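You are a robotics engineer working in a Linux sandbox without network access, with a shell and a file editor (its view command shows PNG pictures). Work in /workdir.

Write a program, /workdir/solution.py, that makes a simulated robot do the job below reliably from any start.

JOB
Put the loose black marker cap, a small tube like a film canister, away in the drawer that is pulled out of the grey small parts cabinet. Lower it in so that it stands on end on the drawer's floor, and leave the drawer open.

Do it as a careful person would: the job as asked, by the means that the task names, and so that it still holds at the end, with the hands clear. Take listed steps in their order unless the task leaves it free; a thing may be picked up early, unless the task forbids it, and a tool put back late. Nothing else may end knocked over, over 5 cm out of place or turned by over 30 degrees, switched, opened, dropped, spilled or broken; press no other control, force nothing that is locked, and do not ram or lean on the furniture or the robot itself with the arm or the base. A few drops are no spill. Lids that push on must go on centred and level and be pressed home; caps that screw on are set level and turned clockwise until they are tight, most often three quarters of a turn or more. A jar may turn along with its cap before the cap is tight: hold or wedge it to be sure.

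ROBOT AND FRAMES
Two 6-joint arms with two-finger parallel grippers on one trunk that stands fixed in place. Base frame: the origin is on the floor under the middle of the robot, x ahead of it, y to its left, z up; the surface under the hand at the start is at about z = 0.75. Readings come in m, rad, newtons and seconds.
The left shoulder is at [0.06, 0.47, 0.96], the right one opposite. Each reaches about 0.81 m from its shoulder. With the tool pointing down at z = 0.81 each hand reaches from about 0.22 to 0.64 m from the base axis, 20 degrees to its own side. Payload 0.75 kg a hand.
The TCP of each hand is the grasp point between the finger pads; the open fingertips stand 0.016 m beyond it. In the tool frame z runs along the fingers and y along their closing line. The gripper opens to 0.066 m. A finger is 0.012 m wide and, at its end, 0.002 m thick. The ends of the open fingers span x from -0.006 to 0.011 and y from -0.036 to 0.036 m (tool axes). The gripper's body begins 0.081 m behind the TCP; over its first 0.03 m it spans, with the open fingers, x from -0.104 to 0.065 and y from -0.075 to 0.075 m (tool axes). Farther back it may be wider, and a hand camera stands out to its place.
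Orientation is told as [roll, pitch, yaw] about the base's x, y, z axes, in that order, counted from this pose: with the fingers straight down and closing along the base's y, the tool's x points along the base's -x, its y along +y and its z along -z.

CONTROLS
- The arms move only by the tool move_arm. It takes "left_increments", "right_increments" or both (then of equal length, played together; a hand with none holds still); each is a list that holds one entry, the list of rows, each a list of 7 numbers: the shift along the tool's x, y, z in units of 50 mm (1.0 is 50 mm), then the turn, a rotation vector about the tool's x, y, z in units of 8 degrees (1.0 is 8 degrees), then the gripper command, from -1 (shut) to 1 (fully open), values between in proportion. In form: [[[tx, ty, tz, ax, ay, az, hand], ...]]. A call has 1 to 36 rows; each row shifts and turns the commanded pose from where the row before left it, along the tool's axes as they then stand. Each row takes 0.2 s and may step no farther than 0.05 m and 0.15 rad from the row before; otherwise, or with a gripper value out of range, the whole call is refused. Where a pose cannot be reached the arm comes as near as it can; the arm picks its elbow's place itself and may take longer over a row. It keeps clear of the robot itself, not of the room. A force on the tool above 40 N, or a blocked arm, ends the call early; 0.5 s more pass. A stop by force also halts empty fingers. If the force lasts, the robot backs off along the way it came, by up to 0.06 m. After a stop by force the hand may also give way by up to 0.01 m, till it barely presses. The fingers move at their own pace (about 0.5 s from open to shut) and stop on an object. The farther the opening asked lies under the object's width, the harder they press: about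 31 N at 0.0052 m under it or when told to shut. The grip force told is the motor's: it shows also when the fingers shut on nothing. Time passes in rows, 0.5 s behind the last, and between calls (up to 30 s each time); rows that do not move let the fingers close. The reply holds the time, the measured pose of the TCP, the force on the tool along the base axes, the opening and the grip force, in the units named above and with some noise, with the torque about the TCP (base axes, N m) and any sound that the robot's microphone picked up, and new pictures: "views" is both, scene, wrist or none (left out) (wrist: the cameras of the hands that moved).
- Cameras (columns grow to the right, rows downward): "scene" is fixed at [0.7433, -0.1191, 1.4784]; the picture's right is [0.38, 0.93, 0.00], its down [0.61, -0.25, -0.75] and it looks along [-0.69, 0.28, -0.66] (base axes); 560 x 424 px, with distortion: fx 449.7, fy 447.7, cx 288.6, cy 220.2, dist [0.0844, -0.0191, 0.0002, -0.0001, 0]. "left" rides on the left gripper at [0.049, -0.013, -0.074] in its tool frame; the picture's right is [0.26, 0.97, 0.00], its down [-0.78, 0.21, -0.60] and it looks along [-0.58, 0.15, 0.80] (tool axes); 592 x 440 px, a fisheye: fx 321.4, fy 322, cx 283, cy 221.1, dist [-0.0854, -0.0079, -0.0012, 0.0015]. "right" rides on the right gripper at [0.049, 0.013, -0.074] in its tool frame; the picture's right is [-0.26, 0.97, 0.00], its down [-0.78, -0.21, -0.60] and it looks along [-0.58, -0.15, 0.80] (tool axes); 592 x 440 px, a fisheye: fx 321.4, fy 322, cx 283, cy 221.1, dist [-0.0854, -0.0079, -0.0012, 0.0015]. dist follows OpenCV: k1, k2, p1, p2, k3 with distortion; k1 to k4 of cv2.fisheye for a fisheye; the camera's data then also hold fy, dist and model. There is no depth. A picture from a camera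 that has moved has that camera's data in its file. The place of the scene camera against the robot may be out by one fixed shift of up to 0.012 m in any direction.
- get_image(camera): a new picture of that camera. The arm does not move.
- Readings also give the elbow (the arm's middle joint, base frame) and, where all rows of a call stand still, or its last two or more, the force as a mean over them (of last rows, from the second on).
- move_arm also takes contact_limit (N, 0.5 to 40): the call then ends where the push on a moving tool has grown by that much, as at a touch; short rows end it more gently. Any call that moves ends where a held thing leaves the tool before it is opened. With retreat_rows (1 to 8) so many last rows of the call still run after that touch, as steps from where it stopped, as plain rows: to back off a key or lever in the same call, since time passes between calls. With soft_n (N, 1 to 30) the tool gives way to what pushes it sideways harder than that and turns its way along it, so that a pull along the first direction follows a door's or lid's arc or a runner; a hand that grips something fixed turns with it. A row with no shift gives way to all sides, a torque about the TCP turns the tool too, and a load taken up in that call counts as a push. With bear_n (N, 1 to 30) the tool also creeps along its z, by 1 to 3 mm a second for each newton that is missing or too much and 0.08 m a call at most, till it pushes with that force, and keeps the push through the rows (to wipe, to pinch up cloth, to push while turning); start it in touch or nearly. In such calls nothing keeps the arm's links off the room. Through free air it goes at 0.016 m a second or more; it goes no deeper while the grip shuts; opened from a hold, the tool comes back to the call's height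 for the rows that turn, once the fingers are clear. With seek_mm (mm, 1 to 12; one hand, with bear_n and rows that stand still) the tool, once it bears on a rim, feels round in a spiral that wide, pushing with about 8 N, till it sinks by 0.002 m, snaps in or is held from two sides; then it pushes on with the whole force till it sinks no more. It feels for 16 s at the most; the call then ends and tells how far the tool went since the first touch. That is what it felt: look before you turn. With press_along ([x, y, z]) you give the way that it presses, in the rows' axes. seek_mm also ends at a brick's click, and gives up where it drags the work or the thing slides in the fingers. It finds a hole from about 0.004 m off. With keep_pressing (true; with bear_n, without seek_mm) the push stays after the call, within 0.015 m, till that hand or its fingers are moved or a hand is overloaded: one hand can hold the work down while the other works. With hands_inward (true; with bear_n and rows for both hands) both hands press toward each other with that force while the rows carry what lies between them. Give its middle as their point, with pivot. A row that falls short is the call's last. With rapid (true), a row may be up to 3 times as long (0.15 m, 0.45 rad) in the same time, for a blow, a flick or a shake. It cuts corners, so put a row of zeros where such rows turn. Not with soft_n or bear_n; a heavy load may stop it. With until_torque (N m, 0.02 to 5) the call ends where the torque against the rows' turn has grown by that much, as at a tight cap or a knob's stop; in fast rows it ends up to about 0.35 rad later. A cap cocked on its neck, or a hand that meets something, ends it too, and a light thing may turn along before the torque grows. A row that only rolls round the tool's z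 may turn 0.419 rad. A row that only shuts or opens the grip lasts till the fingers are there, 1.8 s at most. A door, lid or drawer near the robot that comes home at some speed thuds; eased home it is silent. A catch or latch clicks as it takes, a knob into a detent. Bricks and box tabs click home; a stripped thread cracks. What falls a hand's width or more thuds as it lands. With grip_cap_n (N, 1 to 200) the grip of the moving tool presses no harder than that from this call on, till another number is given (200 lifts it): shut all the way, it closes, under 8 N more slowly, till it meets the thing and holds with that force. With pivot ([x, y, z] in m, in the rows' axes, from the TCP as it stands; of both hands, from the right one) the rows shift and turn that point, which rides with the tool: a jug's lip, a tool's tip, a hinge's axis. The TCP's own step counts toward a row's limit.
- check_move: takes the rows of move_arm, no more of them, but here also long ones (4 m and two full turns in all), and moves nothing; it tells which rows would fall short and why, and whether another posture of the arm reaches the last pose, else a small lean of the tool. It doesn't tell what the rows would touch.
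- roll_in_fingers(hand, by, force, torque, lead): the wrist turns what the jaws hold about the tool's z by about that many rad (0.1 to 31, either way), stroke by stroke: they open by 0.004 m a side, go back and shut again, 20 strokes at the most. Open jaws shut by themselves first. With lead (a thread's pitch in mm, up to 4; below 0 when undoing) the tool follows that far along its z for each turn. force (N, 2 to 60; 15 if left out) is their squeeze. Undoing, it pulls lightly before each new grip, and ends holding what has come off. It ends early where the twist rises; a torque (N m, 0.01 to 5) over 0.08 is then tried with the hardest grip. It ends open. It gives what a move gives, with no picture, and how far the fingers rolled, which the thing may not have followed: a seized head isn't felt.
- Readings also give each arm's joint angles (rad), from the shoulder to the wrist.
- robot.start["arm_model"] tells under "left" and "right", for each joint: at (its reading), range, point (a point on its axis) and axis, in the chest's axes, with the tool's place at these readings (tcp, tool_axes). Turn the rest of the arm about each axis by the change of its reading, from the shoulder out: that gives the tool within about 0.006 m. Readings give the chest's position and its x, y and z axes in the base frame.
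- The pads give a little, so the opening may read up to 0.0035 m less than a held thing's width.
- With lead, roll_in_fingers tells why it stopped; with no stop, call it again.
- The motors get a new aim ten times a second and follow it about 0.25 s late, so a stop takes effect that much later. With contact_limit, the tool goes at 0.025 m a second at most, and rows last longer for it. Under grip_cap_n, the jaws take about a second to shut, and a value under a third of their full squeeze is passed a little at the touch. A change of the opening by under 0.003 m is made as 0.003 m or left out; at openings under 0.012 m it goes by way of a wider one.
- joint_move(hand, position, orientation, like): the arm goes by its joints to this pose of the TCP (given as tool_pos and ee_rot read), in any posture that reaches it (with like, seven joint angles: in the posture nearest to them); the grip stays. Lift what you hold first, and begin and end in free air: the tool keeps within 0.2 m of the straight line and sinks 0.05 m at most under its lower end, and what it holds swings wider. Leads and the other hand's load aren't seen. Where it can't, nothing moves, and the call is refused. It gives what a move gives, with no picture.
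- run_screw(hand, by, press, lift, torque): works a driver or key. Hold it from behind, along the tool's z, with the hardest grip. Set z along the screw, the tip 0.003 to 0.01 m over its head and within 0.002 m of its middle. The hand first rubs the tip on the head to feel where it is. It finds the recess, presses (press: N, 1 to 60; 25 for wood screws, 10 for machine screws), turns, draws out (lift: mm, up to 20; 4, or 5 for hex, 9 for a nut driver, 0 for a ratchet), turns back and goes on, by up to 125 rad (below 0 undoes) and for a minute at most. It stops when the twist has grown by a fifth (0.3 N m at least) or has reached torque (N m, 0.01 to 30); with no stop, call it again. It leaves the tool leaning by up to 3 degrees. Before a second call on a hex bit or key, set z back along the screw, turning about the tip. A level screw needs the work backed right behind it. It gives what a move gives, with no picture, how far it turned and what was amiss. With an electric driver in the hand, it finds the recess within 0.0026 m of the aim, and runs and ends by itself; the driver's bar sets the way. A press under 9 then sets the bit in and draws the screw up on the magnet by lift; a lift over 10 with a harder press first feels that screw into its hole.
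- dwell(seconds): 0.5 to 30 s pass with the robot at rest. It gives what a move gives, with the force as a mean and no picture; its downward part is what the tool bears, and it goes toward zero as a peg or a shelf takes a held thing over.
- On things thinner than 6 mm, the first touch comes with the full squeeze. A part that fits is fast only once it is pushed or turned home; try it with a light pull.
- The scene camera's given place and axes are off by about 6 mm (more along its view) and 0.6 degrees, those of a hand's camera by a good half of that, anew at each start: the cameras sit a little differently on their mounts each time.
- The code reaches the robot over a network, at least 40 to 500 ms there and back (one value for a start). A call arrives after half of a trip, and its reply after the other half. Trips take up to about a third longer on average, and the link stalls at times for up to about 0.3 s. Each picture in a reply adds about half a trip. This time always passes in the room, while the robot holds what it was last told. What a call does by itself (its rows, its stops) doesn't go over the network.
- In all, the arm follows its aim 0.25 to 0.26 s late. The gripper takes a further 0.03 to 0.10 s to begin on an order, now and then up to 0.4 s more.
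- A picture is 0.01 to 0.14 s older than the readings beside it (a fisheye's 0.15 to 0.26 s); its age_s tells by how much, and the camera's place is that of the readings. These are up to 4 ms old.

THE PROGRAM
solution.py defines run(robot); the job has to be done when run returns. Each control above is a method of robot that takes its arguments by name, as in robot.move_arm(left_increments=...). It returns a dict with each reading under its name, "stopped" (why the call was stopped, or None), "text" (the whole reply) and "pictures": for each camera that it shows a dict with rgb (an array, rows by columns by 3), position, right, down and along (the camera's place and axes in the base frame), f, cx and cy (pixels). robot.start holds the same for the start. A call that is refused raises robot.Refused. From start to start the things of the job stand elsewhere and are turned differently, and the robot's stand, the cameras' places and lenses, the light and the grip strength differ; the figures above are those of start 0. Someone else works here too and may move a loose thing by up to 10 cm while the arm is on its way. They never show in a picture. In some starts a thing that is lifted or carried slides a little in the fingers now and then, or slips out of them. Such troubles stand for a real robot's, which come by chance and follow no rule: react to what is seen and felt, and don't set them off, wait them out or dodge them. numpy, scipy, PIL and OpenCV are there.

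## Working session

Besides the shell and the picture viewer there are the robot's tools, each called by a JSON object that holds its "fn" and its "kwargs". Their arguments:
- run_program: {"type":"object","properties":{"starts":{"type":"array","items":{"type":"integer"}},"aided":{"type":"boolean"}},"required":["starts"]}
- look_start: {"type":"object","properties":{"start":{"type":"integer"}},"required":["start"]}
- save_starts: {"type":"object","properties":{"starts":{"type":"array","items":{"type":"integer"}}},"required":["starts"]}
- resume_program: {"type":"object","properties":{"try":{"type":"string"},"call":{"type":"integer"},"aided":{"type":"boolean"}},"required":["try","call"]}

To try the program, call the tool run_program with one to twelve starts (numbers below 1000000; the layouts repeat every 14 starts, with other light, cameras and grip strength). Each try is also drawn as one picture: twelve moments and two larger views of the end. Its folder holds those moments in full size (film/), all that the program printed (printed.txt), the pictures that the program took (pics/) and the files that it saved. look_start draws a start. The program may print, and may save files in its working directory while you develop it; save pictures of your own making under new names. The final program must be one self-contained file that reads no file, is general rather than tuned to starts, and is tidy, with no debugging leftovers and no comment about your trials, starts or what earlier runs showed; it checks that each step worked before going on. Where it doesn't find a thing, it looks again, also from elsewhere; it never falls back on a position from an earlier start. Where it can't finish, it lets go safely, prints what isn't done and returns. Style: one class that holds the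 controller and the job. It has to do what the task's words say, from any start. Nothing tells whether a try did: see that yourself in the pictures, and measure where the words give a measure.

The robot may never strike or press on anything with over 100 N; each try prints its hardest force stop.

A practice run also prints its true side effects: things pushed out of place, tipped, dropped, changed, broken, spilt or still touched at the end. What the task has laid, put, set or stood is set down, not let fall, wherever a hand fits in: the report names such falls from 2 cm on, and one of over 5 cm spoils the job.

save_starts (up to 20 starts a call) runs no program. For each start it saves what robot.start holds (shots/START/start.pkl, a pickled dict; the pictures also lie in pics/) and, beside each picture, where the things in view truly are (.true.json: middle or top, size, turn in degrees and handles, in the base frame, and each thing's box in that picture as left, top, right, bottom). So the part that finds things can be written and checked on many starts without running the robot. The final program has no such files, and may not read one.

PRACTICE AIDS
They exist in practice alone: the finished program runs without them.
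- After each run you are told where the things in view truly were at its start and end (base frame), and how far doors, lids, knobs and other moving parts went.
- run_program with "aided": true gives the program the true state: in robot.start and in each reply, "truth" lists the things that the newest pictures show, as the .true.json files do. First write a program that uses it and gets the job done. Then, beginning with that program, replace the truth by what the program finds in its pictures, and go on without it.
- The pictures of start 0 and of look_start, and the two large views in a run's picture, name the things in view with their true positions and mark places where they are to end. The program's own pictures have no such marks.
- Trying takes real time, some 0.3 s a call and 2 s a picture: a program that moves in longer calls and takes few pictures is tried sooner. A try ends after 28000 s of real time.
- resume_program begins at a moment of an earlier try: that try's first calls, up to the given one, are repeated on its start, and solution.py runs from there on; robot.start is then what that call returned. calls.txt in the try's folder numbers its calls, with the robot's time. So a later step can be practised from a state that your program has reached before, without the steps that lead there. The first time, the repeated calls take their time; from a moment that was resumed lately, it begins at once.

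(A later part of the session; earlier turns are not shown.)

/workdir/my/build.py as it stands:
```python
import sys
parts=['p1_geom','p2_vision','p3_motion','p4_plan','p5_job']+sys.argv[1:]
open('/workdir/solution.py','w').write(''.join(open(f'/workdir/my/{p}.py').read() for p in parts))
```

```bash
cd /workdir && cat my/p5_job.py; cat my/dev.py my/scn.py
```

```text
    # ---------------------------------------------------------------- the job

    def park(self, hand):
        """Raise a hand to its own side, out of the other's way."""
        place = np.array([0.3, 0.85 * self.arms[hand].points[SHOULDER][1], TABLE + 0.36])
        if np.linalg.norm(self.true_pose(hand)[0] - place) > 0.05:
            self.travel(hand, (place, FINGERS_DOWN))
        if hand != self.holder and self.arms[hand].opening < FULL_OPENING:
            self.set_fingers(hand, FULL_OPENING)

    def take_turn(self, hand):
        """Give one arm the room to work in."""
        self.park(HANDS[1 - HANDS.index(hand)])

    def views_around(self):
        """Yield pictures: first from where the cameras are, then from lookouts over the table."""
        yield [self.look(name) for name in ("scene",) + HANDS]
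        for x, y, lean in ((0.28, 0.1, 0), (0.36, 0.15, 15), (0.22, 0.1, -15), (0.28, 0.3, 0), (0.3, 0.0, 15)):
            for hand, side in zip(HANDS, (1, -1)):
                for yaw in (0, -0.6 * side):
                    pose = np.array([x, side * y, TABLE + 0.31]), hand_rotation(yaw, np.radians(lean))
                    if self.posture(hand, pose) is not None:
                        self.take_turn(hand)
                        self.travel(hand, pose)
                        yield [self.look(hand), self.look("scene")]
                        break

    def find_cabinet(self):
        for views in self.views_around():
            fits = [(self.search_cabinet(view), view) for view in views]
            fits = [(fit, view) for fit, view in fits if fit is not None and fit.quality > 0.68 and fit.met > 85]
            if fits:
                self.cabinet, view = max(fits, key=lambda pair: pair[0].met * pair[0].quality)
                self.learn_bias(view, self.cabinet)
                return
        raise RuntimeError("the open drawer was not found")

    def survey_drawer(self, hand):
        """Measure the drawer from close by with a hand's own camera."""
        self.take_turn(hand)
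        for distance, offset in ((0.15, 0), (0.2, 0.03), (0.22, -0.03)):
            middle = into_base(self.cabinet.pose, [-DRAWER_OUT / 2 - 0.02, offset, DRAWER_RIM])
            pose = self.plan_look(hand, middle, distance)
            if pose is None:
                continue
            self.travel(hand, pose)
            view = self.look(hand)
            if self.track_cabinet(view, 0.02, 1.0):
                self.surveyor = hand
                return
            fit = self.search_cabinet(view)
            if fit is not None and fit.quality > 0.75:
                self.cabinet = fit
        raise RuntimeError(f"the {hand} camera did not make out the drawer")

    def track_cabinet(self, view, spread, bias_share):
        """Bring the cabinet's place and the hand's bias up to date from a view, if it bears them out."""
        fit = self.fit_cabinet(view, self.cabinet.pose, self.cabinet.side, [spread, spread, 0, 0, 0, 0.02],
                               bias_share, 36)
        if fit is None or fit.quality < 0.7 or fit.strain > 6:
            return False
        self.cabinet = fit
        self.learn_bias(view, fit)
        return True

    def misses_at(self, point):
        """How many close looks have shown no cap near a point."""
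        return sum(np.linalg.norm(point - spot) < 0.025 for spot in self.empty_spots)

    def find_cap(self):
        """Look for the cap all over the table, doubting places where a close look has shown nothing."""
        for views in self.views_around():
            fits = [fit for view in views for fit in self.search_cap(view)]
            for fit in fits:
                fit.score -= 0.12 * self.misses_at(fit.pose[0])
            fits = [fit for fit in fits if fit.score > 0.78]
            if fits:
                return max(fits, key=lambda fit: fit.score + 0.001 * np.ptp(fit.pixels, axis=0).max())
        self.empty_spots.clear()
        raise RuntimeError("the cap was not found")

    def inspect_cap(self, hand, point):
        """Look down on the cap from close by, following it if it is a way off; None if it is not in sight."""
        self.take_turn(hand)
        cap = None
        for _ in range(3):
            pose = self.plan_look(hand, point, 0.14 + 0.04 * self.misses_at(point))
            if pose is None:
                break
            self.travel(hand, pose)
            if self.arms[hand].opening < FULL_OPENING:
                self.set_fingers(hand, FULL_OPENING)
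            view = self.look(hand)
            cap = next((fit for fit in self.search_cap(view) if fit.score > 0.7), None)
            if cap is None:
                break
            if np.linalg.norm(cap.pose[0] - point) < 0.05:
                self.learn_bias(view, cap)
                break
            point = cap.pose[0]
        if cap is None:
            self.empty_spots.append(point)
        return cap

    def nearest_hand(self, point):
        return min(HANDS, key=lambda hand: np.linalg.norm(point - self.arms[hand].points[SHOULDER]))

    def is_stowed(self, cap):
        """Whether the cap stands in the drawer, and was set down there rather than dropped."""
        return self.set_in_drawer and cap is not None and cap.standing and self.in_drawer(cap.pose[0])

    def fetch(self):
        """Find the cap and pick it up, unless a close look shows that it is stowed already."""
        cap, self.cap = self.cap or self.find_cap(), None
        grasp = self.plan_grasp(cap)
        hand = self.nearest_hand(cap.pose[0]) if grasp is None else grasp.hand
        if grasp is not None and grasp.direct and self.surveyor != hand:
            self.survey_drawer(hand)
        cap = self.inspect_cap(hand, cap.pose[0])
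        self.done = self.is_stowed(cap)
        if cap is None or self.done:
            return
        grasp = self.plan_grasp(cap)
        if grasp is None:
            raise RuntimeError("no hand can take the cap where it is")
        if grasp.hand != hand:
            self.take_turn(grasp.hand)
            cap = self.inspect_cap(grasp.hand, cap.pose[0]) or cap
        self.pick(cap, grasp)

    def pick(self, cap, grasp):
        """Close in on the cap, looking at each step, then grip it and lift it."""
        hand = grasp.hand
        self.failed_grasps.append((hand, compose(cap.pose, grasp.grip)[1]))
        self.travel(hand, backed_off(compose(cap.pose, grasp.grip), APPROACH))
        if grasp.opening < FULL_OPENING:
            self.set_fingers(hand, grasp.opening)
        for distance, leeway in ((0.05, 0.035), (0.025, 0.02), (0, 0.015), (0, 0.01), (0, 0.01), (0, 0.01)):
            view = self.look(hand)
            fit = self.fit_cap(view, cap.pose, 40)
            if (fit is None or np.linalg.norm(fit.pose[0] - cap.pose[0]) > leeway
                    or not self.has_room(hand, compose(fit.pose, grasp.grip), grasp.opening)):
                self.move(hand, backed_off(compose(cap.pose, grasp.grip), APPROACH))
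                raise RuntimeError("the cap is not where it was expected")
            cap = fit
            self.learn_bias(view, fit)
            miss = into_frame(self.true_pose(hand), cap.pose[0]) - grasp.held[0]
            if np.all(np.abs(miss) < (0.0015, 0.002, 0.002)):
                break
            self.settle(hand, backed_off(compose(cap.pose, grasp.grip), distance), 0.003 if distance else 0.0015)
        self.set_in_drawer = False
        self.empty_spots.clear()
        self.set_fingers(hand, 0)
        centre, axes = relative(self.true_pose(hand), cap.pose)
        self.holder, self.held = hand, (centre * (1, 0, 1), self.squared(axes[:, 2]))
        self.check_grip(hand)
        self.failed_grasps.clear()
        self.move(hand, raised(self.true_pose(hand), self.rise_from(cap.pose[0])), 0.04)
        self.check_held(hand)

    @staticmethod
    def squared(axis):
        """The axes of a cap in the tool's frame once the fingers have squared it, from its axis before."""
        if abs(axis[1]) > 0.7:
            return turn(X * np.pi / 2)
        axis = unit(axis * (1, 0, 1))
        return np.stack([np.cross(Y, axis), Y, axis], axis=1)

    def check_grip(self, hand):
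        """Raise an error if a hand that should hold the cap has shut on nothing."""
        if hand == self.holder and self.reading[f"{hand}_grip_width"] < CAP_RADIUS:
            self.holder = self.held = None
            raise RuntimeError("the cap is not in the fingers")

    def check_held(self, hand):
        """Look at how the cap sits in the fingers now, and return the view."""
        view = self.look(hand)
        self.check_grip(hand)
        fit = self.fit_held_cap(view)
        if fit is not None:
            self.held = fit.pose
        return view

    def deliver(self):
        """Set the held cap down, in the drawer if this arm can, and look whether it stays there."""
        hand = self.holder
        plan = self.plan_delivery(hand, self.held)
        if plan is None:
            raise RuntimeError("there is no place to set the cap down")
        if self.in_drawer(plan.spot) and self.surveyor != hand:
            self.survey_drawer(hand)
            return
        self.put_down(hand, plan)
        self.onward.clear()
        self.set_in_drawer = self.in_drawer(plan.spot)
        self.cap = self.inspect_cap(hand, plan.spot + Z * CAP_LENGTH / 2)
        self.done = self.is_stowed(self.cap)

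    def put_down(self, hand, plan):
        """Carry the cap over a planned spot, lower it till it rests there, let go and draw back."""
        in_drawer = self.in_drawer(plan.spot)
        spot_in_cabinet = into_frame(self.cabinet.pose, plan.spot)

        def over_spot(height):
            spot = into_base(self.cabinet.pose, spot_in_cabinet) if in_drawer else plan.spot
            resting = resting_pose(self.held, spot, plan.yaw, plan.standing)
            if not self.has_room(hand, resting, plan.opening, self.held):
                raise RuntimeError("the cap has shifted too far in the fingers to be set down as planned")
            return raised(resting, height)

        self.travel(hand, over_spot(plan.rise))
        view = self.check_held(hand)
        if in_drawer and not self.track_cabinet(view, 0.006, 0.4):
            self.survey_drawer(hand)
            self.travel(hand, over_spot(plan.rise))
        self.settle(hand, over_spot(plan.rise), 0.003)
        for height in (0.04, 0.007) if in_drawer else (0.007,):
            self.settle(hand, over_spot(height), 0.003, 0.04)
            self.check_held(hand)
        if np.linalg.norm(turn_vector(relative(self.true_pose(hand), over_spot(0))[1])) > 0.06:
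            self.settle(hand, over_spot(0.007), 0.003, 0.04)
        self.touch_down(hand)
        self.holder = self.held = None
        self.set_fingers(hand, plan.opening)
        self.move(hand, raised(self.true_pose(hand), max(plan.rise, 0.05)), 0.04)

    def touch_down(self, hand):
        """Lower the hand in short steps till the cap's footing holds it up.

        Only the shoulder turns, so that nothing drags the cap, and the drawer with it, sideways.
        """
        arm = self.arms[hand]
        joints = self.read_joints(hand)
        tool, points, axes = self.forward(hand, joints)
        lever = -np.cross(axes[SHOULDER], tool[0] - points[SHOULDER])[2]
        down = np.eye(6)[SHOULDER] * np.sign(lever)
        heights = [tool[0][2]]
        for step in range(1, 15):
            self.send(hand, [joints + arm.sag + down * (arm.drag + step * 0.0025 / abs(lever))])
            self.check_grip(hand)
            heights.append(self.read_pose(hand)[0][2])
            sinking = heights[0] - heights[-1] > 0.002
            if (sinking and step > 2 and heights[-3] - heights[-1] < 0.0008) or (not sinking and step == 5):
                return
        raise RuntimeError("the cap did not come to rest")

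    def back_off(self):
        """After a step has failed, bring low hands up into free air, opening those that are empty."""
        for hand in HANDS:
            pose = self.true_pose(hand)
            if hand != self.holder and self.arms[hand].opening == 0:
                self.set_fingers(hand, 2 * CAP_RADIUS + RELEASE_GAP)
            rise = TABLE + (DRAWER_RIM + 0.05 if self.in_drawer(pose[0]) else 0.08) - pose[0][2]
            if rise > 0.01:
                self.move(hand, raised(pose, rise), 0.04)

    def next_step(self):
        if self.cabinet is None:
            self.find_cabinet()
        elif self.surveyor is None:
            self.survey_drawer(self.nearest_hand(self.cabinet.pose[0]))
        elif self.holder is None:
            self.fetch()
        else:
            self.deliver()

    def let_go(self):
        """Set a cap that is still held down on the mat."""
        plan = self.holder and self.plan_onto_mat(self.holder, self.held)
        if plan:
            self.put_down(self.holder, plan)

    def attempt(self, step, *arguments):
        """Run a step; if it fails, say why and return False."""
        try:
            step(*arguments)
        except (RuntimeError, self.robot.Refused) as error:
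            print(f"A step failed: {error}")
            return False
        return True

    def run(self):
        failures = 0
        for _ in range(MOST_STEPS):
            if not self.attempt(self.next_step):
                failures += 1
                self.attempt(self.back_off)
            if self.done or failures == MOST_FAILURES:
                break
        self.attempt(self.let_go)
        for hand in HANDS:
            self.attempt(self.park, hand)
        print("The cap stands in the open drawer." if self.done else "Not done: the cap does not stand in the drawer.")


def run(robot):
    CapStower(robot).run()


# ---- dev hooks
import pickle, time, functools, traceback, zlib
np.set_printoptions(precision=4, suppress=True, linewidth=200)
LOG = []
import builtins
_LOGF = open('log.txt', 'w')
def print(*a, **k):
    builtins.print(*a, file=_LOGF, flush=True)
    t = ' '.join(map(str, a))
    if t.startswith(('A step', 'Not done', 'The cap', 'Traceback', '!')): builtins.print(t[-500:])
def _truth(self):
    for t in self.reading.get('truth', []) or []:
        if t['name'] == 'marker cap': return f" TRUE {t['centre']} tilt {t['tilt']}"
    return ''
def _f(v, k=1e3): return '[' + ' '.join(f'{x*k:.1f}' for x in v) + ']'
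def _wrap(name, after=None, before=False):
    f = getattr(CapStower, name)
    def g(self, *a, **k):
        if before: print(f"{self.reading['time']:.0f} > {name}", *[x for x in a if isinstance(x, str)])
        t = time.process_time(); r = f(self, *a, **k)
        if after:
            s = after(self, r, *a, **k)
            if s: print(f"{self.reading['time']:.0f}   {name}: {s} ({time.process_time()-t:.1f}s)")
        return r
    setattr(CapStower, name, g)
def _fit(r): return 'None' if r is None else f"q{r.quality:.2f} n{r.met} s{r.strain:.1f} at{_f(r.pose[0])} rot{_f(turn_vector(r.pose[1]),57.3)} dz{r.bias[2]*1e3:.1f} tw{_f(r.bias[3:],57.3)}"
def _look(self, v, name):
    rd = {k: x for k, x in self.reading.items() if k not in ('pictures', 'text')}
    pic = dict(self.reading['pictures'][name]); pic['rgb'] = cv2.imencode('.png', pic['rgb'])[1]
    LOG.append(('look', name, rd, pic, dict(bias={k: b.copy() for k, b in self.bias.items()}, mount=dict(self.mounts), cabinet=self.cabinet, held=self.held, holder=self.holder)))
    return f"#{sum(l[0]=='look' for l in LOG)-1} {name}" + (f" w{self.reading[name+'_grip_width']}" if name in HANDS else '') + _truth(self)
_wrap('look', _look)
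_follow = CapStower.follow
def follow(self, hand, joints_at, seconds, pressing=False):
    arm = self.arms[hand]; sag, drag, q0 = arm.sag.copy(), arm.drag.copy(), self.read_joints(hand)
    _follow(self, hand, joints_at, seconds)
    q, g = self.read_joints(hand), joints_at(1.0)
    LOG.append(('move', hand, q0, joints_at(.97), g, q, sag, drag, seconds, pressing))
    print(f"{self.reading['time']:.0f}     {'press' if pressing else 'move'} {hand} at{_f(self.true_pose(hand)[0])} err{_f(self.forward(hand,q)[0][0]-self.forward(hand,g)[0][0])} q{_f(q,1)} F{self.reading[hand+'_ft_force']} w{self.reading[hand+'_grip_width']}" + (' SOUND ' + str([l for l in self.reading['text'].split(chr(10)) if 'hear' in l or 'sound' in l]) if 'hear' in self.reading['text'] or 'sound' in self.reading['text'] else ''))
CapStower.follow = follow
_wrap('search_cabinet', lambda s, r, v: v.name + ' ' + _fit(r))
_wrap('track_cabinet', lambda s, r, *a: f"{r} " + _fit(s.cabinet))
_wrap('search_cap', lambda s, r, v: v.name + ' ' + (f"{'S' if r[0].standing else 'L'} " + _fit(r[0]) + ' others ' + ' '.join(f"{'S' if k.standing else 'L'}{k.score:.2f}" for k in r[1:4]) if r else 'none'))
_wrap('fit_cap', lambda s, r, v, p, search: _fit(r) + ('' if r is None else ' miss' + _f(into_frame(adjusted(s.read_pose(v.name), r.bias), r.pose[0]) - PAD)) if search > 10 else '')
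_wrap('fit_held_cap', lambda s, r, v: 'None' if r is None else f"q{r.quality:.2f} n{r.met} s{r.strain:.1f} c{_f(r.pose[0])} axis{_f(r.pose[1][:,2],57.3)} world{_f(compose(s.true_pose(v.name), r.pose)[0])} {_f(compose(s.true_pose(v.name), r.pose)[1][:,2],57.3)}")
_wrap('plan_grasp', lambda s, r, c: 'None' if r is None else f"{r.hand} e{r.effort:.2f} direct {r.direct} toolz{_f(compose(c.pose, r.grip)[1][:,2],1e2)} x{_f(compose(c.pose, r.grip)[1][:,0],1e2)}")
_wrap('plan_onto_mat', lambda s, r, h, held: 'None' if r is None else f"e{r.effort:.2f} {r.spot} yaw {np.degrees(r.yaw):.0f} standing {r.standing}")
_wrap('put_down', lambda s, r, h, p: f"e{p.effort:.2f} {p.spot} yaw {np.degrees(p.yaw):.0f} standing {p.standing}", True)
_td = CapStower.touch_down
def touch_down(self, hand):
    p0 = self.true_pose(hand)[0]; tr = []; send = self.send
    def s2(*a, **k): send(*a, **k); tr.append(self.true_pose(hand)[0] - p0)
    self.send = s2
    try: _td(self, hand)
    finally:
        del self.send
        w = compose(self.true_pose(hand), self.held) if self.held else (np.zeros(3),)
        print(f"{self.reading['time']:.0f}   touch_down: dz{_f([t[2] for t in tr])} xy{_f(tr[-1][:2])} cap z {w[0][2]*1e3:.1f} F{self.reading[hand+'_ft_force']}" + _truth(self))
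CapStower.touch_down = touch_down
_wrap('set_fingers', lambda s, r, h, o: f"{h} {o:.3f} -> {s.reading[h+'_grip_width']} {s.reading[h+'_finger_force']}N at{_f(s.true_pose(h)[0])}" + _truth(s))
for n in ('pick', 'survey_drawer', 'inspect_cap', 'find_cap', 'back_off'): _wrap(n, None, True)
def run(robot):
    S = CapStower(robot)
    try:
        if 'scenario' in globals(): scenario(S)
        S.run()
    except Exception: print(traceback.format_exc())
    finally:
        pickle.dump(({k: v for k, v in robot.start.items() if k != 'pictures'}, LOG), open('log.pkl', 'wb'))

MODE = 'drop_drawer'
def scenario(S):
    state = dict(n=0)
    global MODE
    if MODE == 'drop_drawer' and int(abs(S.reading['left_tool_pos'][0]) * 1e4) % 2: MODE = 'topple_drawer'
    def drop(hand):
        print('! DROP', hand, _f(S.true_pose(hand)[0]))
        z = [0] * 6
        S.reading = S.robot.move_arm(**{hand + '_increments': [[z + [-0.3]] * 3 + [z + [-1]] * 4]})
    def topple(hand):
        rng = np.random.default_rng(int(S.reading['time'] * 1e3)); a = rng.uniform(0, 6.28)
        print('! TOPPLE', hand, _f(S.true_pose(hand)[0]), round(np.degrees(a)))
        z = [0] * 6; r = [0, 0, 0, np.cos(a), np.sin(a), 0]
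        S.reading = S.robot.move_arm(**{hand + '_increments': [[r + [-1]] * 4 + [z + [-1]] * 2 + [z + [0.2]] * 5 + [[-x for x in r] + [0.2]] * 4 + [z + [-1]] * 4]})
    def after(name, when, what):
        f = getattr(S, name)
        def g(*a, **k):
            r = f(*a, **k)
            if state['n'] == 0 and when(*a):
                state['n'] += 1; what(*a)
            return r
        setattr(S, name, g)
    high = lambda h: S.holder == h and S.true_pose(h)[0][2] > TABLE + 0.05
    if MODE == 'drop_carry':
        after('follow', lambda h, *a: S.holder == h and S.true_pose(h)[0][2] > TABLE + 0.12 and not S.over_drawer(S.true_pose(h)[0], 0.03), lambda h, *a: drop(h))
    if MODE == 'topple':
        after('follow', lambda h, *a: S.holder == h and S.true_pose(h)[0][2] > TABLE + 0.045, lambda h, *a: topple(h))
    if MODE == 'topple_drawer':
        after('follow', lambda h, *a: S.holder == h and S.over_drawer(S.true_pose(h)[0]), lambda h, *a: topple(h))
    if MODE == 'drop_lift':
        after('follow', lambda h, *a: S.holder == h, lambda h, *a: drop(h))
    if MODE == 'drop_drawer':
        after('follow', lambda h, *a: S.holder == h and S.over_drawer(S.true_pose(h)[0]), lambda h, *a: drop(h))
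    if MODE == 'moved':
        f = S.pick
        def pick(cap, grasp):
            if state['n'] == 0:
                state['n'] = 1
                rng = np.random.default_rng(int(S.reading['time'] * 1e3))
                for _ in range(50):
                    d = turn(Z * rng.uniform(0, 6.28)) @ X * rng.uniform(.02, .1)
                    pose = (cap.pose[0] + d, cap.pose[1])
                    if S.effort(grasp.hand, [compose(pose, grasp.grip), backed_off(compose(pose, grasp.grip), APPROACH)], FULL_OPENING) < 5: break
                cap.pose = pose; print('! MOVED', _f(d))
            return f(cap, grasp)
        S.pick = pick
```

```bash
cd /workdir && python3 my/build.py dev && tail -3 solution.py && cat my/track.py my/summ.sh
```

```text
    except Exception: print(traceback.format_exc())
    finally:
        pickle.dump(({k: v for k, v in robot.start.items() if k != 'pictures'}, LOG), open('log.pkl', 'wb'))
import sys,re,glob
# compact story of each run: cap sightings, held z, troubles
for d in sorted(p for a in sys.argv[1:] for p in glob.glob('/workdir/runs/'+a)):
    o=[]
    for l in open(d+'/log.txt'):
        if m:=re.search(r'search_cap: (\w+) ([SL]) q\S+ n\d+ s\S+ at\[(\S+) (\S+) (\S+)\]',l): o.append(f'{m[1][0]}{m[2]}({float(m[3]):.0f},{float(m[4]):.0f})')
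        elif m:=re.search(r'fit_held_cap: (None|q(\S+) n\d+ s\S+ c\[(\S+) \S+ (\S+)\] axis\[(\S+))',l): o.append('h-' if m[1]=='None' else f'h{float(m[4]):.0f}/{float(m[5]):.0f}')
        elif 'A step' in l or 'Not done' in l: o.append('!!'+l[14:50].strip()+'!!')
        elif '> pick' in l: o.append('P')
        elif 'touch_down' in l: o.append('TD')
        elif 'fit_cap: None' in l: o.append('lost')
        elif 'track_cabinet: False' in l: o.append('notrack')
    print(d.split('/')[-1][4:],' '.join(o))
#!/bin/bash
# key lines of logs
for d in runs/$1; do echo "== $d"; grep -E "${2:-A step|fit_held|touch_down|track_cabinet: False|SOUND|Not done}" $d/log.txt | sed -E 's/ world.*//; s/ rot\[[^]]*\]//; s/ \([0-9.]+s\)$//' | cut -c1-${3:-130}; done
```

{"fn": "run_program", "kwargs": {"starts": [35,36,37,38,39,40,41,42,43,44,45,46]}}

```text
start 35: the program ran to its end; ended at 162 s after 84 calls; force stops 0; side effects: none; picture: runs/017_start35/film.png
truly, at the start (base frame, m): marker cap middle [0.417, -0.11, 0.773], turned 90.0 degrees; upper right parts drawer middle [0.418, 0.126, 0.865], slid to 0.13 (shut 0.0, open 0.14); white thermo-hygrometer middle [0.597, 0.265, 0.96], turned 132.0 degrees; upper left parts drawer middle [0.548, 0.274, 0.865], slid to 0.0 (shut 0.0, open 0.14); grey small parts cabinet middle [0.557, 0.2, 0.837], turned 90.0 degrees
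truly, at the end (base frame, m): marker cap middle [0.391, 0.126, 0.868], turned 150.0 degrees; upper right parts drawer middle [0.42, 0.126, 0.865], slid to 0.1283 (shut 0.0, open 0.14); blue crate middle [0.467, 0.56, 0.852], turned 90.0 degrees; white thermo-hygrometer middle [0.597, 0.265, 0.96], turned 132.0 degrees; dark red crate middle [0.52, -0.53, 0.86], turned 90.0 degrees; upper left parts drawer middle [0.548, 0.274, 0.865], slid to 0.0 (shut 0.0, open 0.14); lower left parts drawer middle [0.548, 0.274, 0.78], slid to 0.0 (shut 0.0, open 0.14); grey small parts cabinet middle [0.557, 0.2, 0.837], turned 90.0 degrees
truly, parts that move: upper right parts drawer slides from 0 (shut) to 140 (open) mm: 130 at the start, 128.3 to 130 on the way, 128.3 at the end; upper left parts drawer slides from 0 (shut) to 140 (open) mm: 0 at the start, 0 to 0 on the way, 0 at the end; lower left parts drawer slides from 0 (shut) to 140 (open) mm: 0 at the start, 0 to 0 on the way, 0 at the end; lower right parts drawer slides from 0 (shut) to 140 (open) mm: 0 at the start, 0 to 0 on the way, 0 at the end
The cap stands in the open drawer.

start 36: the program ran to its end; ended at 169 s after 80 calls; force stops 0; side effects: none; picture: runs/017_start36/film.png
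truly, at the start (base frame, m): marker cap middle [0.37, -0.122, 0.773], turned 90.0 degrees; upper right parts drawer middle [0.371, 0.114, 0.865], slid to 0.13 (shut 0.0, open 0.14); white thermo-hygrometer middle [0.55, 0.253, 0.96], turned 132.0 degrees; upper left parts drawer middle [0.501, 0.262, 0.865], slid to 0.0 (shut 0.0, open 0.14); grey small parts cabinet middle [0.51, 0.188, 0.837], turned 90.0 degrees; lower right parts drawer middle [0.501, 0.114, 0.78], slid to 0.0 (shut 0.0, open 0.14); lower left parts drawer middle [0.501, 0.262, 0.78], slid to 0.0 (shut 0.0, open 0.14)
truly, at the end (base frame, m): marker cap middle [0.344, 0.125, 0.868], turned 57.0 degrees; upper right parts drawer middle [0.372, 0.114, 0.865], slid to 0.1296 (shut 0.0, open 0.14); blue crate middle [0.42, 0.548, 0.852], turned 90.0 degrees; white thermo-hygrometer middle [0.55, 0.253, 0.96], turned 132.0 degrees; upper left parts drawer middle [0.501, 0.262, 0.865], slid to 0.0 (shut 0.0, open 0.14); dark red crate middle [0.52, -0.58, 0.86], turned 90.0 degrees; lower left parts drawer middle [0.501, 0.262, 0.78], slid to 0.0 (shut 0.0, open 0.14); grey small parts cabinet middle [0.51, 0.188, 0.837], turned 90.0 degrees
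truly, parts that move: upper right parts drawer slides from 0 (shut) to 140 (open) mm: 130 at the start, 129.6 to 130 on the way, 129.6 at the end; upper left parts drawer slides from 0 (shut) to 140 (open) mm: 0 at the start, 0 to 0 on the way, 0 at the end; lower right parts drawer slides from 0 (shut) to 140 (open) mm: 0 at the start, 0 to 0 on the way, 0 at the end; lower left parts drawer slides from 0 (shut) to 140 (open) mm: 0 at the start, 0 to 0 on the way, 0 at the end
The cap stands in the open drawer.

start 37: the program ran to its end; ended at 176 s after 93 calls; force stops 0; side effects: none; picture: runs/017_start37/film.png
truly, at the start (base frame, m): marker cap middle [0.455, -0.11, 0.773], turned 90.0 degrees; upper right parts drawer middle [0.456, 0.126, 0.865], slid to 0.13 (shut 0.0, open 0.14); white thermo-hygrometer middle [0.635, 0.265, 0.96], turned 132.0 degrees; upper left parts drawer middle [0.586, 0.274, 0.865], slid to 0.0 (shut 0.0, open 0.14); grey small parts cabinet middle [0.595, 0.2, 0.837], turned 90.0 degrees; lower left parts drawer middle [0.586, 0.274, 0.78], slid to 0.0 (shut 0.0, open 0.14)
truly, at the end (base frame, m): marker cap middle [0.427, 0.125, 0.868], turned 50.0 degrees; upper right parts drawer middle [0.458, 0.126, 0.865], slid to 0.1287 (shut 0.0, open 0.14); dark red crate middle [0.52, -0.53, 0.86], turned 90.0 degrees; blue crate middle [0.505, 0.56, 0.852], turned 90.0 degrees; white thermo-hygrometer middle [0.635, 0.265, 0.96], turned 132.0 degrees; upper left parts drawer middle [0.586, 0.274, 0.865], slid to 0.0 (shut 0.0, open 0.14)
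truly, parts that move: upper right parts drawer slides from 0 (shut) to 140 (open) mm: 130 at the start, 128.7 to 130.1 on the way, 128.7 at the end; upper left parts drawer slides from 0 (shut) to 140 (open) mm: 0 at the start, 0 to 0 on the way, 0 at the end; lower left parts drawer slides from 0 (shut) to 140 (open) mm: 0 at the start, 0 to 0 on the way, 0 at the end; lower right parts drawer slides from 0 (shut) to 140 (open) mm: 0 at the start, 0 to 0 on the way, 0 at the end
The cap stands in the open drawer.

start 38: the program ran to its end; ended at 77 s after 45 calls; force stops 0; side effects: none; picture: runs/017_start38/film.png
truly, at the start (base frame, m): marker cap middle [0.37, -0.002, 0.773], turned 90.0 degrees; upper right parts drawer middle [0.371, 0.234, 0.865], slid to 0.13 (shut 0.0, open 0.14); white thermo-hygrometer middle [0.55, 0.373, 0.96], turned 132.0 degrees; upper left parts drawer middle [0.501, 0.382, 0.865], slid to 0.0 (shut 0.0, open 0.14); dark red crate middle [0.52, -0.58, 0.86], turned 90.0 degrees; grey small parts cabinet middle [0.51, 0.308, 0.837], turned 90.0 degrees; lower right parts drawer middle [0.501, 0.234, 0.78], slid to 0.0 (shut 0.0, open 0.14); lower left parts drawer middle [0.501, 0.382, 0.78], slid to 0.0 (shut 0.0, open 0.14)
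truly, at the end (base frame, m): marker cap middle [0.332, 0.235, 0.868], turned 147.0 degrees; upper right parts drawer middle [0.372, 0.234, 0.865], slid to 0.1297 (shut 0.0, open 0.14); white thermo-hygrometer middle [0.55, 0.373, 0.96], turned 132.0 degrees; upper left parts drawer middle [0.501, 0.382, 0.865], slid to 0.0 (shut 0.0, open 0.14); grey small parts cabinet middle [0.51, 0.308, 0.837], turned 90.0 degrees; dark red crate middle [0.52, -0.58, 0.86], turned 90.0 degrees; lower left parts drawer middle [0.501, 0.382, 0.78], slid to 0.0 (shut 0.0, open 0.14); blue crate middle [0.42, 0.668, 0.852], turned 90.0 degrees; lower right parts drawer middle [0.501, 0.234, 0.78], slid to 0.0 (shut 0.0, open 0.14)
truly, parts that move: upper right parts drawer slides from 0 (shut) to 140 (open) mm: 130 at the start, 129.7 to 130 on the way, 129.7 at the end; upper left parts drawer slides from 0 (shut) to 140 (open) mm: 0 at the start, 0 to 0 on the way, 0 at the end; lower right parts drawer slides from 0 (shut) to 140 (open) mm: 0 at the start, 0 to 0 on the way, 0 at the end; lower left parts drawer slides from 0 (shut) to 140 (open) mm: 0 at the start, 0 to 0 on the way, 0 at the end
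The cap stands in the open drawer.

start 39: the program ran to its end; ended at 148 s after 79 calls; force stops 0; side effects: none; picture: runs/017_start39/film.png
truly, at the start (base frame, m): marker cap middle [0.503, -0.11, 0.773], turned 90.0 degrees; upper right parts drawer middle [0.504, 0.126, 0.865], slid to 0.13 (shut 0.0, open 0.14); white thermo-hygrometer middle [0.683, 0.265, 0.96], turned 132.0 degrees; upper left parts drawer middle [0.634, 0.274, 0.865], slid to 0.0 (shut 0.0, open 0.14); grey small parts cabinet middle [0.643, 0.2, 0.837], turned 90.0 degrees
truly, at the end (base frame, m): marker cap middle [0.464, 0.126, 0.868], turned 154.0 degrees; upper right parts drawer middle [0.505, 0.126, 0.865], slid to 0.1295 (shut 0.0, open 0.14); dark red crate middle [0.52, -0.53, 0.86], turned 90.0 degrees; blue crate middle [0.553, 0.56, 0.852], turned 90.0 degrees; white thermo-hygrometer middle [0.683, 0.265, 0.96], turned 132.0 degrees; upper left parts drawer middle [0.634, 0.274, 0.865], slid to 0.0 (shut 0.0, open 0.14)
truly, parts that move: upper right parts drawer slides from 0 (shut) to 140 (open) mm: 130 at the start, 129.5 to 130 on the way, 129.5 at the end; upper left parts drawer slides from 0 (shut) to 140 (open) mm: 0 at the start, 0 to 0 on the way, 0 at the end; lower right parts drawer slides from 0 (shut) to 140 (open) mm: 0 at the start, 0 to 0 on the way, 0 at the end; lower left parts drawer slides from 0 (shut) to 140 (open) mm: 0 at the start, 0 to 0 on the way, 0 at the end
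The cap stands in the open drawer.

start 40: the program ran to its end; ended at 171 s after 91 calls; force stops 0; side effects: none; picture: runs/017_start40/film.png
truly, at the start (base frame, m): marker cap middle [0.433, -0.11, 0.773], turned 90.0 degrees; upper right parts drawer middle [0.434, 0.126, 0.865], slid to 0.13 (shut 0.0, open 0.14); white thermo-hygrometer middle [0.613, 0.265, 0.96], turned 132.0 degrees; upper left parts drawer middle [0.564, 0.274, 0.865], slid to 0.0 (shut 0.0, open 0.14); grey small parts cabinet middle [0.573, 0.2, 0.837], turned 90.0 degrees; lower left parts drawer middle [0.564, 0.274, 0.78], slid to 0.0 (shut 0.0, open 0.14)
truly, at the end (base frame, m): marker cap middle [0.404, 0.124, 0.868], turned 174.0 degrees; upper right parts drawer middle [0.435, 0.126, 0.865], slid to 0.1294 (shut 0.0, open 0.14); blue crate middle [0.483, 0.56, 0.852], turned 90.0 degrees; white thermo-hygrometer middle [0.613, 0.265, 0.96], turned 132.0 degrees; upper left parts drawer middle [0.564, 0.274, 0.865], slid to 0.0 (shut 0.0, open 0.14); dark red crate middle [0.62, -0.53, 0.86], turned 90.0 degrees; lower left parts drawer middle [0.564, 0.274, 0.78], slid to 0.0 (shut 0.0, open 0.14); grey small parts cabinet middle [0.573, 0.2, 0.837], turned 90.0 degrees
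truly, parts that move: upper right parts drawer slides from 0 (shut) to 140 (open) mm: 130 at the start, 129.4 to 130 on the way, 129.4 at the end; upper left parts drawer slides from 0 (shut) to 140 (open) mm: 0 at the start, 0 to 0 on the way, 0 at the end; lower left parts drawer slides from 0 (shut) to 140 (open) mm: 0 at the start, 0 to 0 on the way, 0 at the end; lower right parts drawer slides from 0 (shut) to 140 (open) mm: 0 at the start, 0 to 0 on the way, 0 at the end
The cap stands in the open drawer.

start 41: the program ran to its end; ended at 166 s after 87 calls; force stops 0; side effects: none; picture: runs/017_start41/film.png
truly, at the start (base frame, m): marker cap middle [0.39, -0.11, 0.773], turned 90.0 degrees; upper right parts drawer middle [0.391, 0.126, 0.865], slid to 0.13 (shut 0.0, open 0.14); white thermo-hygrometer middle [0.57, 0.265, 0.96], turned 132.0 degrees; upper left parts drawer middle [0.521, 0.274, 0.865], slid to 0.0 (shut 0.0, open 0.14); grey small parts cabinet middle [0.53, 0.2, 0.837], turned 90.0 degrees; lower left parts drawer middle [0.521, 0.274, 0.78], slid to 0.0 (shut 0.0, open 0.14)
truly, at the end (base frame, m): marker cap middle [0.362, 0.126, 0.868], turned 168.0 degrees; upper right parts drawer middle [0.391, 0.126, 0.865], slid to 0.1299 (shut 0.0, open 0.14); white thermo-hygrometer middle [0.57, 0.265, 0.96], turned 132.0 degrees; blue crate middle [0.44, 0.56, 0.852], turned 90.0 degrees; upper left parts drawer middle [0.521, 0.274, 0.865], slid to 0.0 (shut 0.0, open 0.14); dark red crate middle [0.57, -0.53, 0.86], turned 90.0 degrees; grey small parts cabinet middle [0.53, 0.2, 0.837], turned 90.0 degrees; lower left parts drawer middle [0.521, 0.274, 0.78], slid to 0.0 (shut 0.0, open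 0.14)
truly, parts that move: upper right parts drawer slides from 0 (shut) to 140 (open) mm: 130 at the start, 129.9 to 130 on the way, 129.9 at the end; upper left parts drawer slides from 0 (shut) to 140 (open) mm: 0 at the start, 0 to 0 on the way, 0 at the end; lower left parts drawer slides from 0 (shut) to 140 (open) mm: 0 at the start, 0 to 0 on the way, 0 at the end; lower right parts drawer slides from 0 (shut) to 140 (open) mm: 0 at the start, 0 to 0 on the way, 0 at the end
The cap stands in the open drawer.

start 42: the program ran to its end; ended at 86 s after 49 calls; force stops 0; side effects: none; picture: runs/017_start42/film.png
truly, at the start (base frame, m): marker cap middle [0.37, -0.059, 0.773], turned 90.0 degrees; upper right parts drawer middle [0.371, 0.177, 0.865], slid to 0.13 (shut 0.0, open 0.14); white thermo-hygrometer middle [0.55, 0.316, 0.96], turned 132.0 degrees; upper left parts drawer middle [0.501, 0.325, 0.865], slid to 0.0 (shut 0.0, open 0.14); grey small parts cabinet middle [0.51, 0.251, 0.837], turned 90.0 degrees; lower right parts drawer middle [0.501, 0.177, 0.78], slid to 0.0 (shut 0.0, open 0.14)
truly, at the end (base frame, m): marker cap middle [0.346, 0.18, 0.868], turned 64.0 degrees; upper right parts drawer middle [0.372, 0.177, 0.865], slid to 0.1295 (shut 0.0, open 0.14); white thermo-hygrometer middle [0.55, 0.316, 0.96], turned 132.0 degrees; upper left parts drawer middle [0.501, 0.325, 0.865], slid to 0.0 (shut 0.0, open 0.14); blue crate middle [0.42, 0.611, 0.852], turned 90.0 degrees; dark red crate middle [0.52, -0.53, 0.86], turned 90.0 degrees; grey small parts cabinet middle [0.51, 0.251, 0.837], turned 90.0 degrees; lower left parts drawer middle [0.501, 0.325, 0.78], slid to 0.0 (shut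 0.0, open 0.14); lower right parts drawer middle [0.501, 0.177, 0.78], slid to 0.0 (shut 0.0, open 0.14)
truly, parts that move: upper right parts drawer slides from 0 (shut) to 140 (open) mm: 130 at the start, 129.5 to 130 on the way, 129.5 at the end; upper left parts drawer slides from 0 (shut) to 140 (open) mm: 0 at the start, 0 to 0 on the way, 0 at the end; lower right parts drawer slides from 0 (shut) to 140 (open) mm: 0 at the start, 0 to 0 on the way, 0 at the end; lower left parts drawer slides from 0 (shut) to 140 (open) mm: 0 at the start, 0 to 0 on the way, 0 at the end
The cap stands in the open drawer.

start 43: the program ran to its end; ended at 157 s after 84 calls; force stops 0; side effects: none; picture: runs/017_start43/film.png
truly, at the start (base frame, m): marker cap middle [0.469, -0.06, 0.773], turned 90.0 degrees; upper right parts drawer middle [0.47, 0.176, 0.865], slid to 0.13 (shut 0.0, open 0.14); white thermo-hygrometer middle [0.649, 0.315, 0.96], turned 132.0 degrees; upper left parts drawer middle [0.6, 0.324, 0.865], slid to 0.0 (shut 0.0, open 0.14); grey small parts cabinet middle [0.609, 0.25, 0.837], turned 90.0 degrees
truly, at the end (base frame, m): marker cap middle [0.431, 0.176, 0.868], turned -174.0 degrees; upper right parts drawer middle [0.47, 0.176, 0.865], slid to 0.1298 (shut 0.0, open 0.14); dark red crate middle [0.57, -0.48, 0.86], turned 90.0 degrees; white thermo-hygrometer middle [0.649, 0.315, 0.96], turned 132.0 degrees; upper left parts drawer middle [0.6, 0.324, 0.865], slid to 0.0 (shut 0.0, open 0.14); blue crate middle [0.519, 0.61, 0.852], turned 90.0 degrees
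truly, parts that move: upper right parts drawer slides from 0 (shut) to 140 (open) mm: 130 at the start, 129.8 to 130.5 on the way, 129.8 at the end; upper left parts drawer slides from 0 (shut) to 140 (open) mm: 0 at the start, 0 to 0 on the way, 0 at the end; lower left parts drawer slides from 0 (shut) to 140 (open) mm: 0 at the start, 0 to 0 on the way, 0 at the end; lower right parts drawer slides from 0 (shut) to 140 (open) mm: 0 at the start, 0 to 0 on the way, 0 at the end
The cap stands in the open drawer.

start 44: the program ran to its end; ended at 94 s after 50 calls; force stops 0; side effects: none; picture: runs/017_start44/film.png
truly, at the start (base frame, m): marker cap middle [0.37, -0.04, 0.773], turned 90.0 degrees; upper right parts drawer middle [0.371, 0.196, 0.865], slid to 0.13 (shut 0.0, open 0.14); white thermo-hygrometer middle [0.55, 0.335, 0.96], turned 132.0 degrees; upper left parts drawer middle [0.501, 0.344, 0.865], slid to 0.0 (shut 0.0, open 0.14); grey small parts cabinet middle [0.51, 0.27, 0.837], turned 90.0 degrees
truly, at the end (base frame, m): marker cap middle [0.342, 0.195, 0.868], turned 147.0 degrees; upper right parts drawer middle [0.372, 0.196, 0.865], slid to 0.129 (shut 0.0, open 0.14); white thermo-hygrometer middle [0.55, 0.335, 0.96], turned 132.0 degrees; upper left parts drawer middle [0.501, 0.344, 0.865], slid to 0.0 (shut 0.0, open 0.14); dark red crate middle [0.52, -0.53, 0.86], turned 90.0 degrees; blue crate middle [0.42, 0.63, 0.852], turned 90.0 degrees; grey small parts cabinet middle [0.51, 0.27, 0.837], turned 90.0 degrees; lower left parts drawer middle [0.501, 0.344, 0.78], slid to 0.0 (shut 0.0, open 0.14); lower right parts drawer middle [0.501, 0.196, 0.78], slid to 0.0 (shut 0.0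, open 0.14)
truly, parts that move: upper right parts drawer slides from 0 (shut) to 140 (open) mm: 130 at the start, 129 to 130 on the way, 129 at the end; upper left parts drawer slides from 0 (shut) to 140 (open) mm: 0 at the start, 0 to 0 on the way, 0 at the end; lower right parts drawer slides from 0 (shut) to 140 (open) mm: 0 at the start, 0 to 0 on the way, 0 at the end; lower left parts drawer slides from 0 (shut) to 140 (open) mm: 0 at the start, 0 to 0 on the way, 0 at the end
The cap stands in the open drawer.

start 45: the program ran to its end; ended at 127 s after 58 calls; force stops 0; side effects: none; picture: runs/017_start45/film.png
truly, at the start (base frame, m): marker cap middle [0.42, -0.202, 0.773], turned 90.0 degrees; upper right parts drawer middle [0.421, 0.034, 0.865], slid to 0.13 (shut 0.0, open 0.14); blue crate middle [0.47, 0.468, 0.852], turned 90.0 degrees; white thermo-hygrometer middle [0.6, 0.173, 0.96], turned 132.0 degrees; upper left parts drawer middle [0.551, 0.182, 0.865], slid to 0.0 (shut 0.0, open 0.14); small open cardboard box middle [0.503, 0.815, 0.867], turned 90.0 degrees
truly, at the end (base frame, m): marker cap middle [0.406, 0.032, 0.868], turned 129.0 degrees; upper right parts drawer middle [0.422, 0.034, 0.865], slid to 0.1291 (shut 0.0, open 0.14); blue crate middle [0.47, 0.468, 0.852], turned 90.0 degrees; dark red crate middle [0.57, -0.53, 0.86], turned 90.0 degrees; white thermo-hygrometer middle [0.6, 0.173, 0.96], turned 132.0 degrees; upper left parts drawer middle [0.551, 0.182, 0.865], slid to 0.0 (shut 0.0, open 0.14)
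truly, parts that move: upper right parts drawer slides from 0 (shut) to 140 (open) mm: 130 at the start, 129.1 to 130.1 on the way, 129.1 at the end; upper left parts drawer slides from 0 (shut) to 140 (open) mm: 0 at the start, 0 to 0 on the way, 0 at the end; lower right parts drawer slides from 0 (shut) to 140 (open) mm: 0 at the start, 0 to 0 on the way, 0 at the end; lower left parts drawer slides from 0 (shut) to 140 (open) mm: 0 at the start, 0 to 0 on the way, 0 at the end
The cap stands in the open drawer.

start 46: the program ran to its end; ended at 163 s after 87 calls; force stops 0; side effects: none; picture: runs/017_start46/film.png
truly, at the start (base frame, m): marker cap middle [0.553, -0.06, 0.773], turned 90.0 degrees; upper right parts drawer middle [0.554, 0.176, 0.865], slid to 0.13 (shut 0.0, open 0.14)
truly, at the end (base frame, m): marker cap middle [0.526, 0.175, 0.868], turned 166.0 degrees; upper right parts drawer middle [0.555, 0.176, 0.865], slid to 0.1289 (shut 0.0, open 0.14); dark red crate middle [0.52, -0.48, 0.86], turned 90.0 degrees
truly, parts that move: upper right parts drawer slides from 0 (shut) to 140 (open) mm: 130 at the start, 128.9 to 130 on the way, 128.9 at the end; upper left parts drawer slides from 0 (shut) to 140 (open) mm: 0 at the start, 0 to 0 on the way, 0 at the end; lower left parts drawer slides from 0 (shut) to 140 (open) mm: 0 at the start, 0 to 0 on the way, 0 at the end; lower right parts drawer slides from 0 (shut) to 140 (open) mm: 0 at the start, 0 to 0 on the way, 0 at the end
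The cap stands in the open drawer.
```

```bash
cd /workdir && python3 my/track.py '017*' && grep -h touch_down runs/017*/log.txt | cut -c1-150
```

```text
start35 sS(423,-108) rS(392,-128) rS(420,-120) P h10/0 h14/-2 h14/-2 TD rS(267,-35) lS(260,-23) P h10/1 h14/0 h13/0 h14/0 TD lS(393,126)
start36 sS(367,-124) lS(371,-125) rS(369,-135) rS(371,-126) P h13/-1 h12/0 h12/1 TD rS(297,-64) lS(293,-63) P h12/-12 h12/-11 h12/-11 h12/-11 TD lS(344,123)
start37 sS(454,-114) rL(475,-102) rS(454,-103) P h12/-7 h11/-6 h11/-5 TD rS(298,-2) lS(305,-8) P h13/-6 h13/-6 h13/-6 h13/-6 TD lS(430,126)
start38 sS(373,-6) rS(413,73) lS(374,1) P h10/-6 h11/-6 h9/-4 h10/-5 TD lS(339,239)
start39 sS(506,-113) rL(519,145) rS(503,-116) P h10/-11 h13/-11 h13/-11 TD rS(330,-2) lS(323,1) P h11/-11 h13/-11 h13/-11 h13/-11 TD lS(466,123)
start40 sS(436,-119) rS(443,-125) rS(432,-104) P h10/1 h12/-0 h12/-0 TD rS(301,-62) lS(302,-71) P h15/-15 h15/-16 h16/-16 h14/-15 TD lS(404,121)
start41 sS(395,-113) rS(390,-96) rS(390,-110) P h9/1 h9/1 h9/1 TD rS(298,-61) lS(298,-63) P h12/-10 h14/-12 h15/-12 h14/-12 TD lS(364,124)
start42 sS(379,-62) rL(417,-37) lS(372,-57) P h13/-14 h13/-14 h14/-15 h14/-15 TD lS(351,181)
start43 sS(456,-56) rS(469,-55) P h13/-16 h14/-16 h14/-16 TD rS(328,-3) lS(330,-11) P h13/-6 h11/-4 h12/-5 h12/-4 TD lS(433,172)
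start44 sS(379,-49) rS(377,20) lS(372,-43) lS(371,-42) P h14/-14 h16/-16 h17/-16 h15/-15 TD lS(344,192)
start45 sS(427,-206) rS(422,-198) P h17/-20 h17/-21 h17/-21 h17/-21 TD rS(408,42)
start46 sS(548,-64) rS(559,-63) P h18/-29 h18/-29 h18/-29 TD rS(322,1) lS(323,-5) P h12/-11 h14/-11 h14/-11 h14/-9 TD lS(529,170)
74   touch_down: dz[-0.8 -3.2 -5.6 -9.9 -10.5 -12.6 -12.6 -12.6] xy[-1.6 -4.0] cap z 769.6 F[-4.4, -10.6, 9.9]
143   touch_down: dz[-1.5 -6.0 -6.0 -5.8] xy[0.4 0.6] cap z 868.9 F[1.5, -0.1, 9.2]
79   touch_down: dz[-2.3 -3.2 -6.0 -7.1 -7.1 -7.1] xy[-1.0 -1.8] cap z 773.6 F[-5.1, -8.9, 10.5]
149   touch_down: dz[-1.1 -3.0 -7.4 -8.9 -8.9 -9.0] xy[-0.5 0.9] cap z 866.6 F[-6.8, 9.6, 9.3]
86   touch_down: dz[-0.3 -1.9 -5.6 -7.5 -7.9 -7.9] xy[-1.5 -2.3] cap z 772.1 F[-9.4, -18.9, 10.5]
157   touch_down: dz[-1.5 -4.0 -6.0 -7.2 -9.1 -9.1 -9.2] xy[0.4 0.4] cap z 867.3 F[-12.6, 11.9, 8.3]
61   touch_down: dz[-1.2 -4.2 -6.3 -6.3 -6.3] xy[-0.7 0.9] cap z 868.3 F[-6.6, 6.1, 11.9]
66   touch_down: dz[-0.4 -4.4 -4.8 -4.8] xy[-0.4 -0.5] cap z 774.7 F[-3.3, -4.8, 7.6]
129   touch_down: dz[-0.1 -3.2 -5.8 -6.3 -6.3] xy[-0.2 0.5] cap z 868.5 F[-10.9, 9.5, 5.0]
70   touch_down: dz[-1.2 -5.2 -7.6 -9.6 -9.6 -9.7] xy[-1.1 -2.5] cap z 771.9 F[-5.2, -9.1, 8.6]
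151   touch_down: dz[-1.5 -4.2 -6.8 -6.8 -7.1] xy[-0.3 -0.4] cap z 869.6 F[-7.8, 8.6, 6.4]
72   touch_down: dz[-3.2 -6.1 -6.9 -7.4 -7.4] xy[-0.9 -1.5] cap z 774.1 F[-5.1, -9.6, 8.5]
147   touch_down: dz[-1.5 -5.4 -8.1 -8.1 -8.2] xy[-0.6 0.9] cap z 868.0 F[-4.8, 8.3, 6.9]
68   touch_down: dz[-1.7 -4.9 -5.6 -8.1 -8.1 -8.2] xy[-0.3 0.5] cap z 867.3 F[-8.7, 10.0, 10.9]
74   touch_down: dz[-1.9 -4.4 -6.2 -7.7 -9.3 -9.2 -9.3] xy[-1.4 -1.6] cap z 771.5 F[-4.1, -6.6, 9.1]
139   touch_down: dz[-1.8 -5.3 -5.3 -5.3] xy[0.2 1.1] cap z 869.2 F[-7.7, 8.0, 6.7]
76   touch_down: dz[-2.5 -4.2 -8.0 -9.7 -9.7 -9.9] xy[-0.5 0.6] cap z 868.8 F[-6.2, 8.1, 9.2]
107   touch_down: dz[-1.9 -4.2 -5.4 -5.4 -5.5] xy[0.4 -1.5] cap z 867.4 F[-11.9, -16.4, 5.1]
73   touch_down: dz[-0.3 -4.3 -6.0 -9.9 -11.3 -13.9 -13.9 -14.0] xy[-1.7 -3.7] cap z 768.6 F[-6.9, -13.4, 10.2]
145   touch_down: dz[-3.9 -4.6 -6.1 -6.2 -6.3] xy[0.9 0.3] cap z 869.2 F[-13.7, 10.2, 6.8]
```

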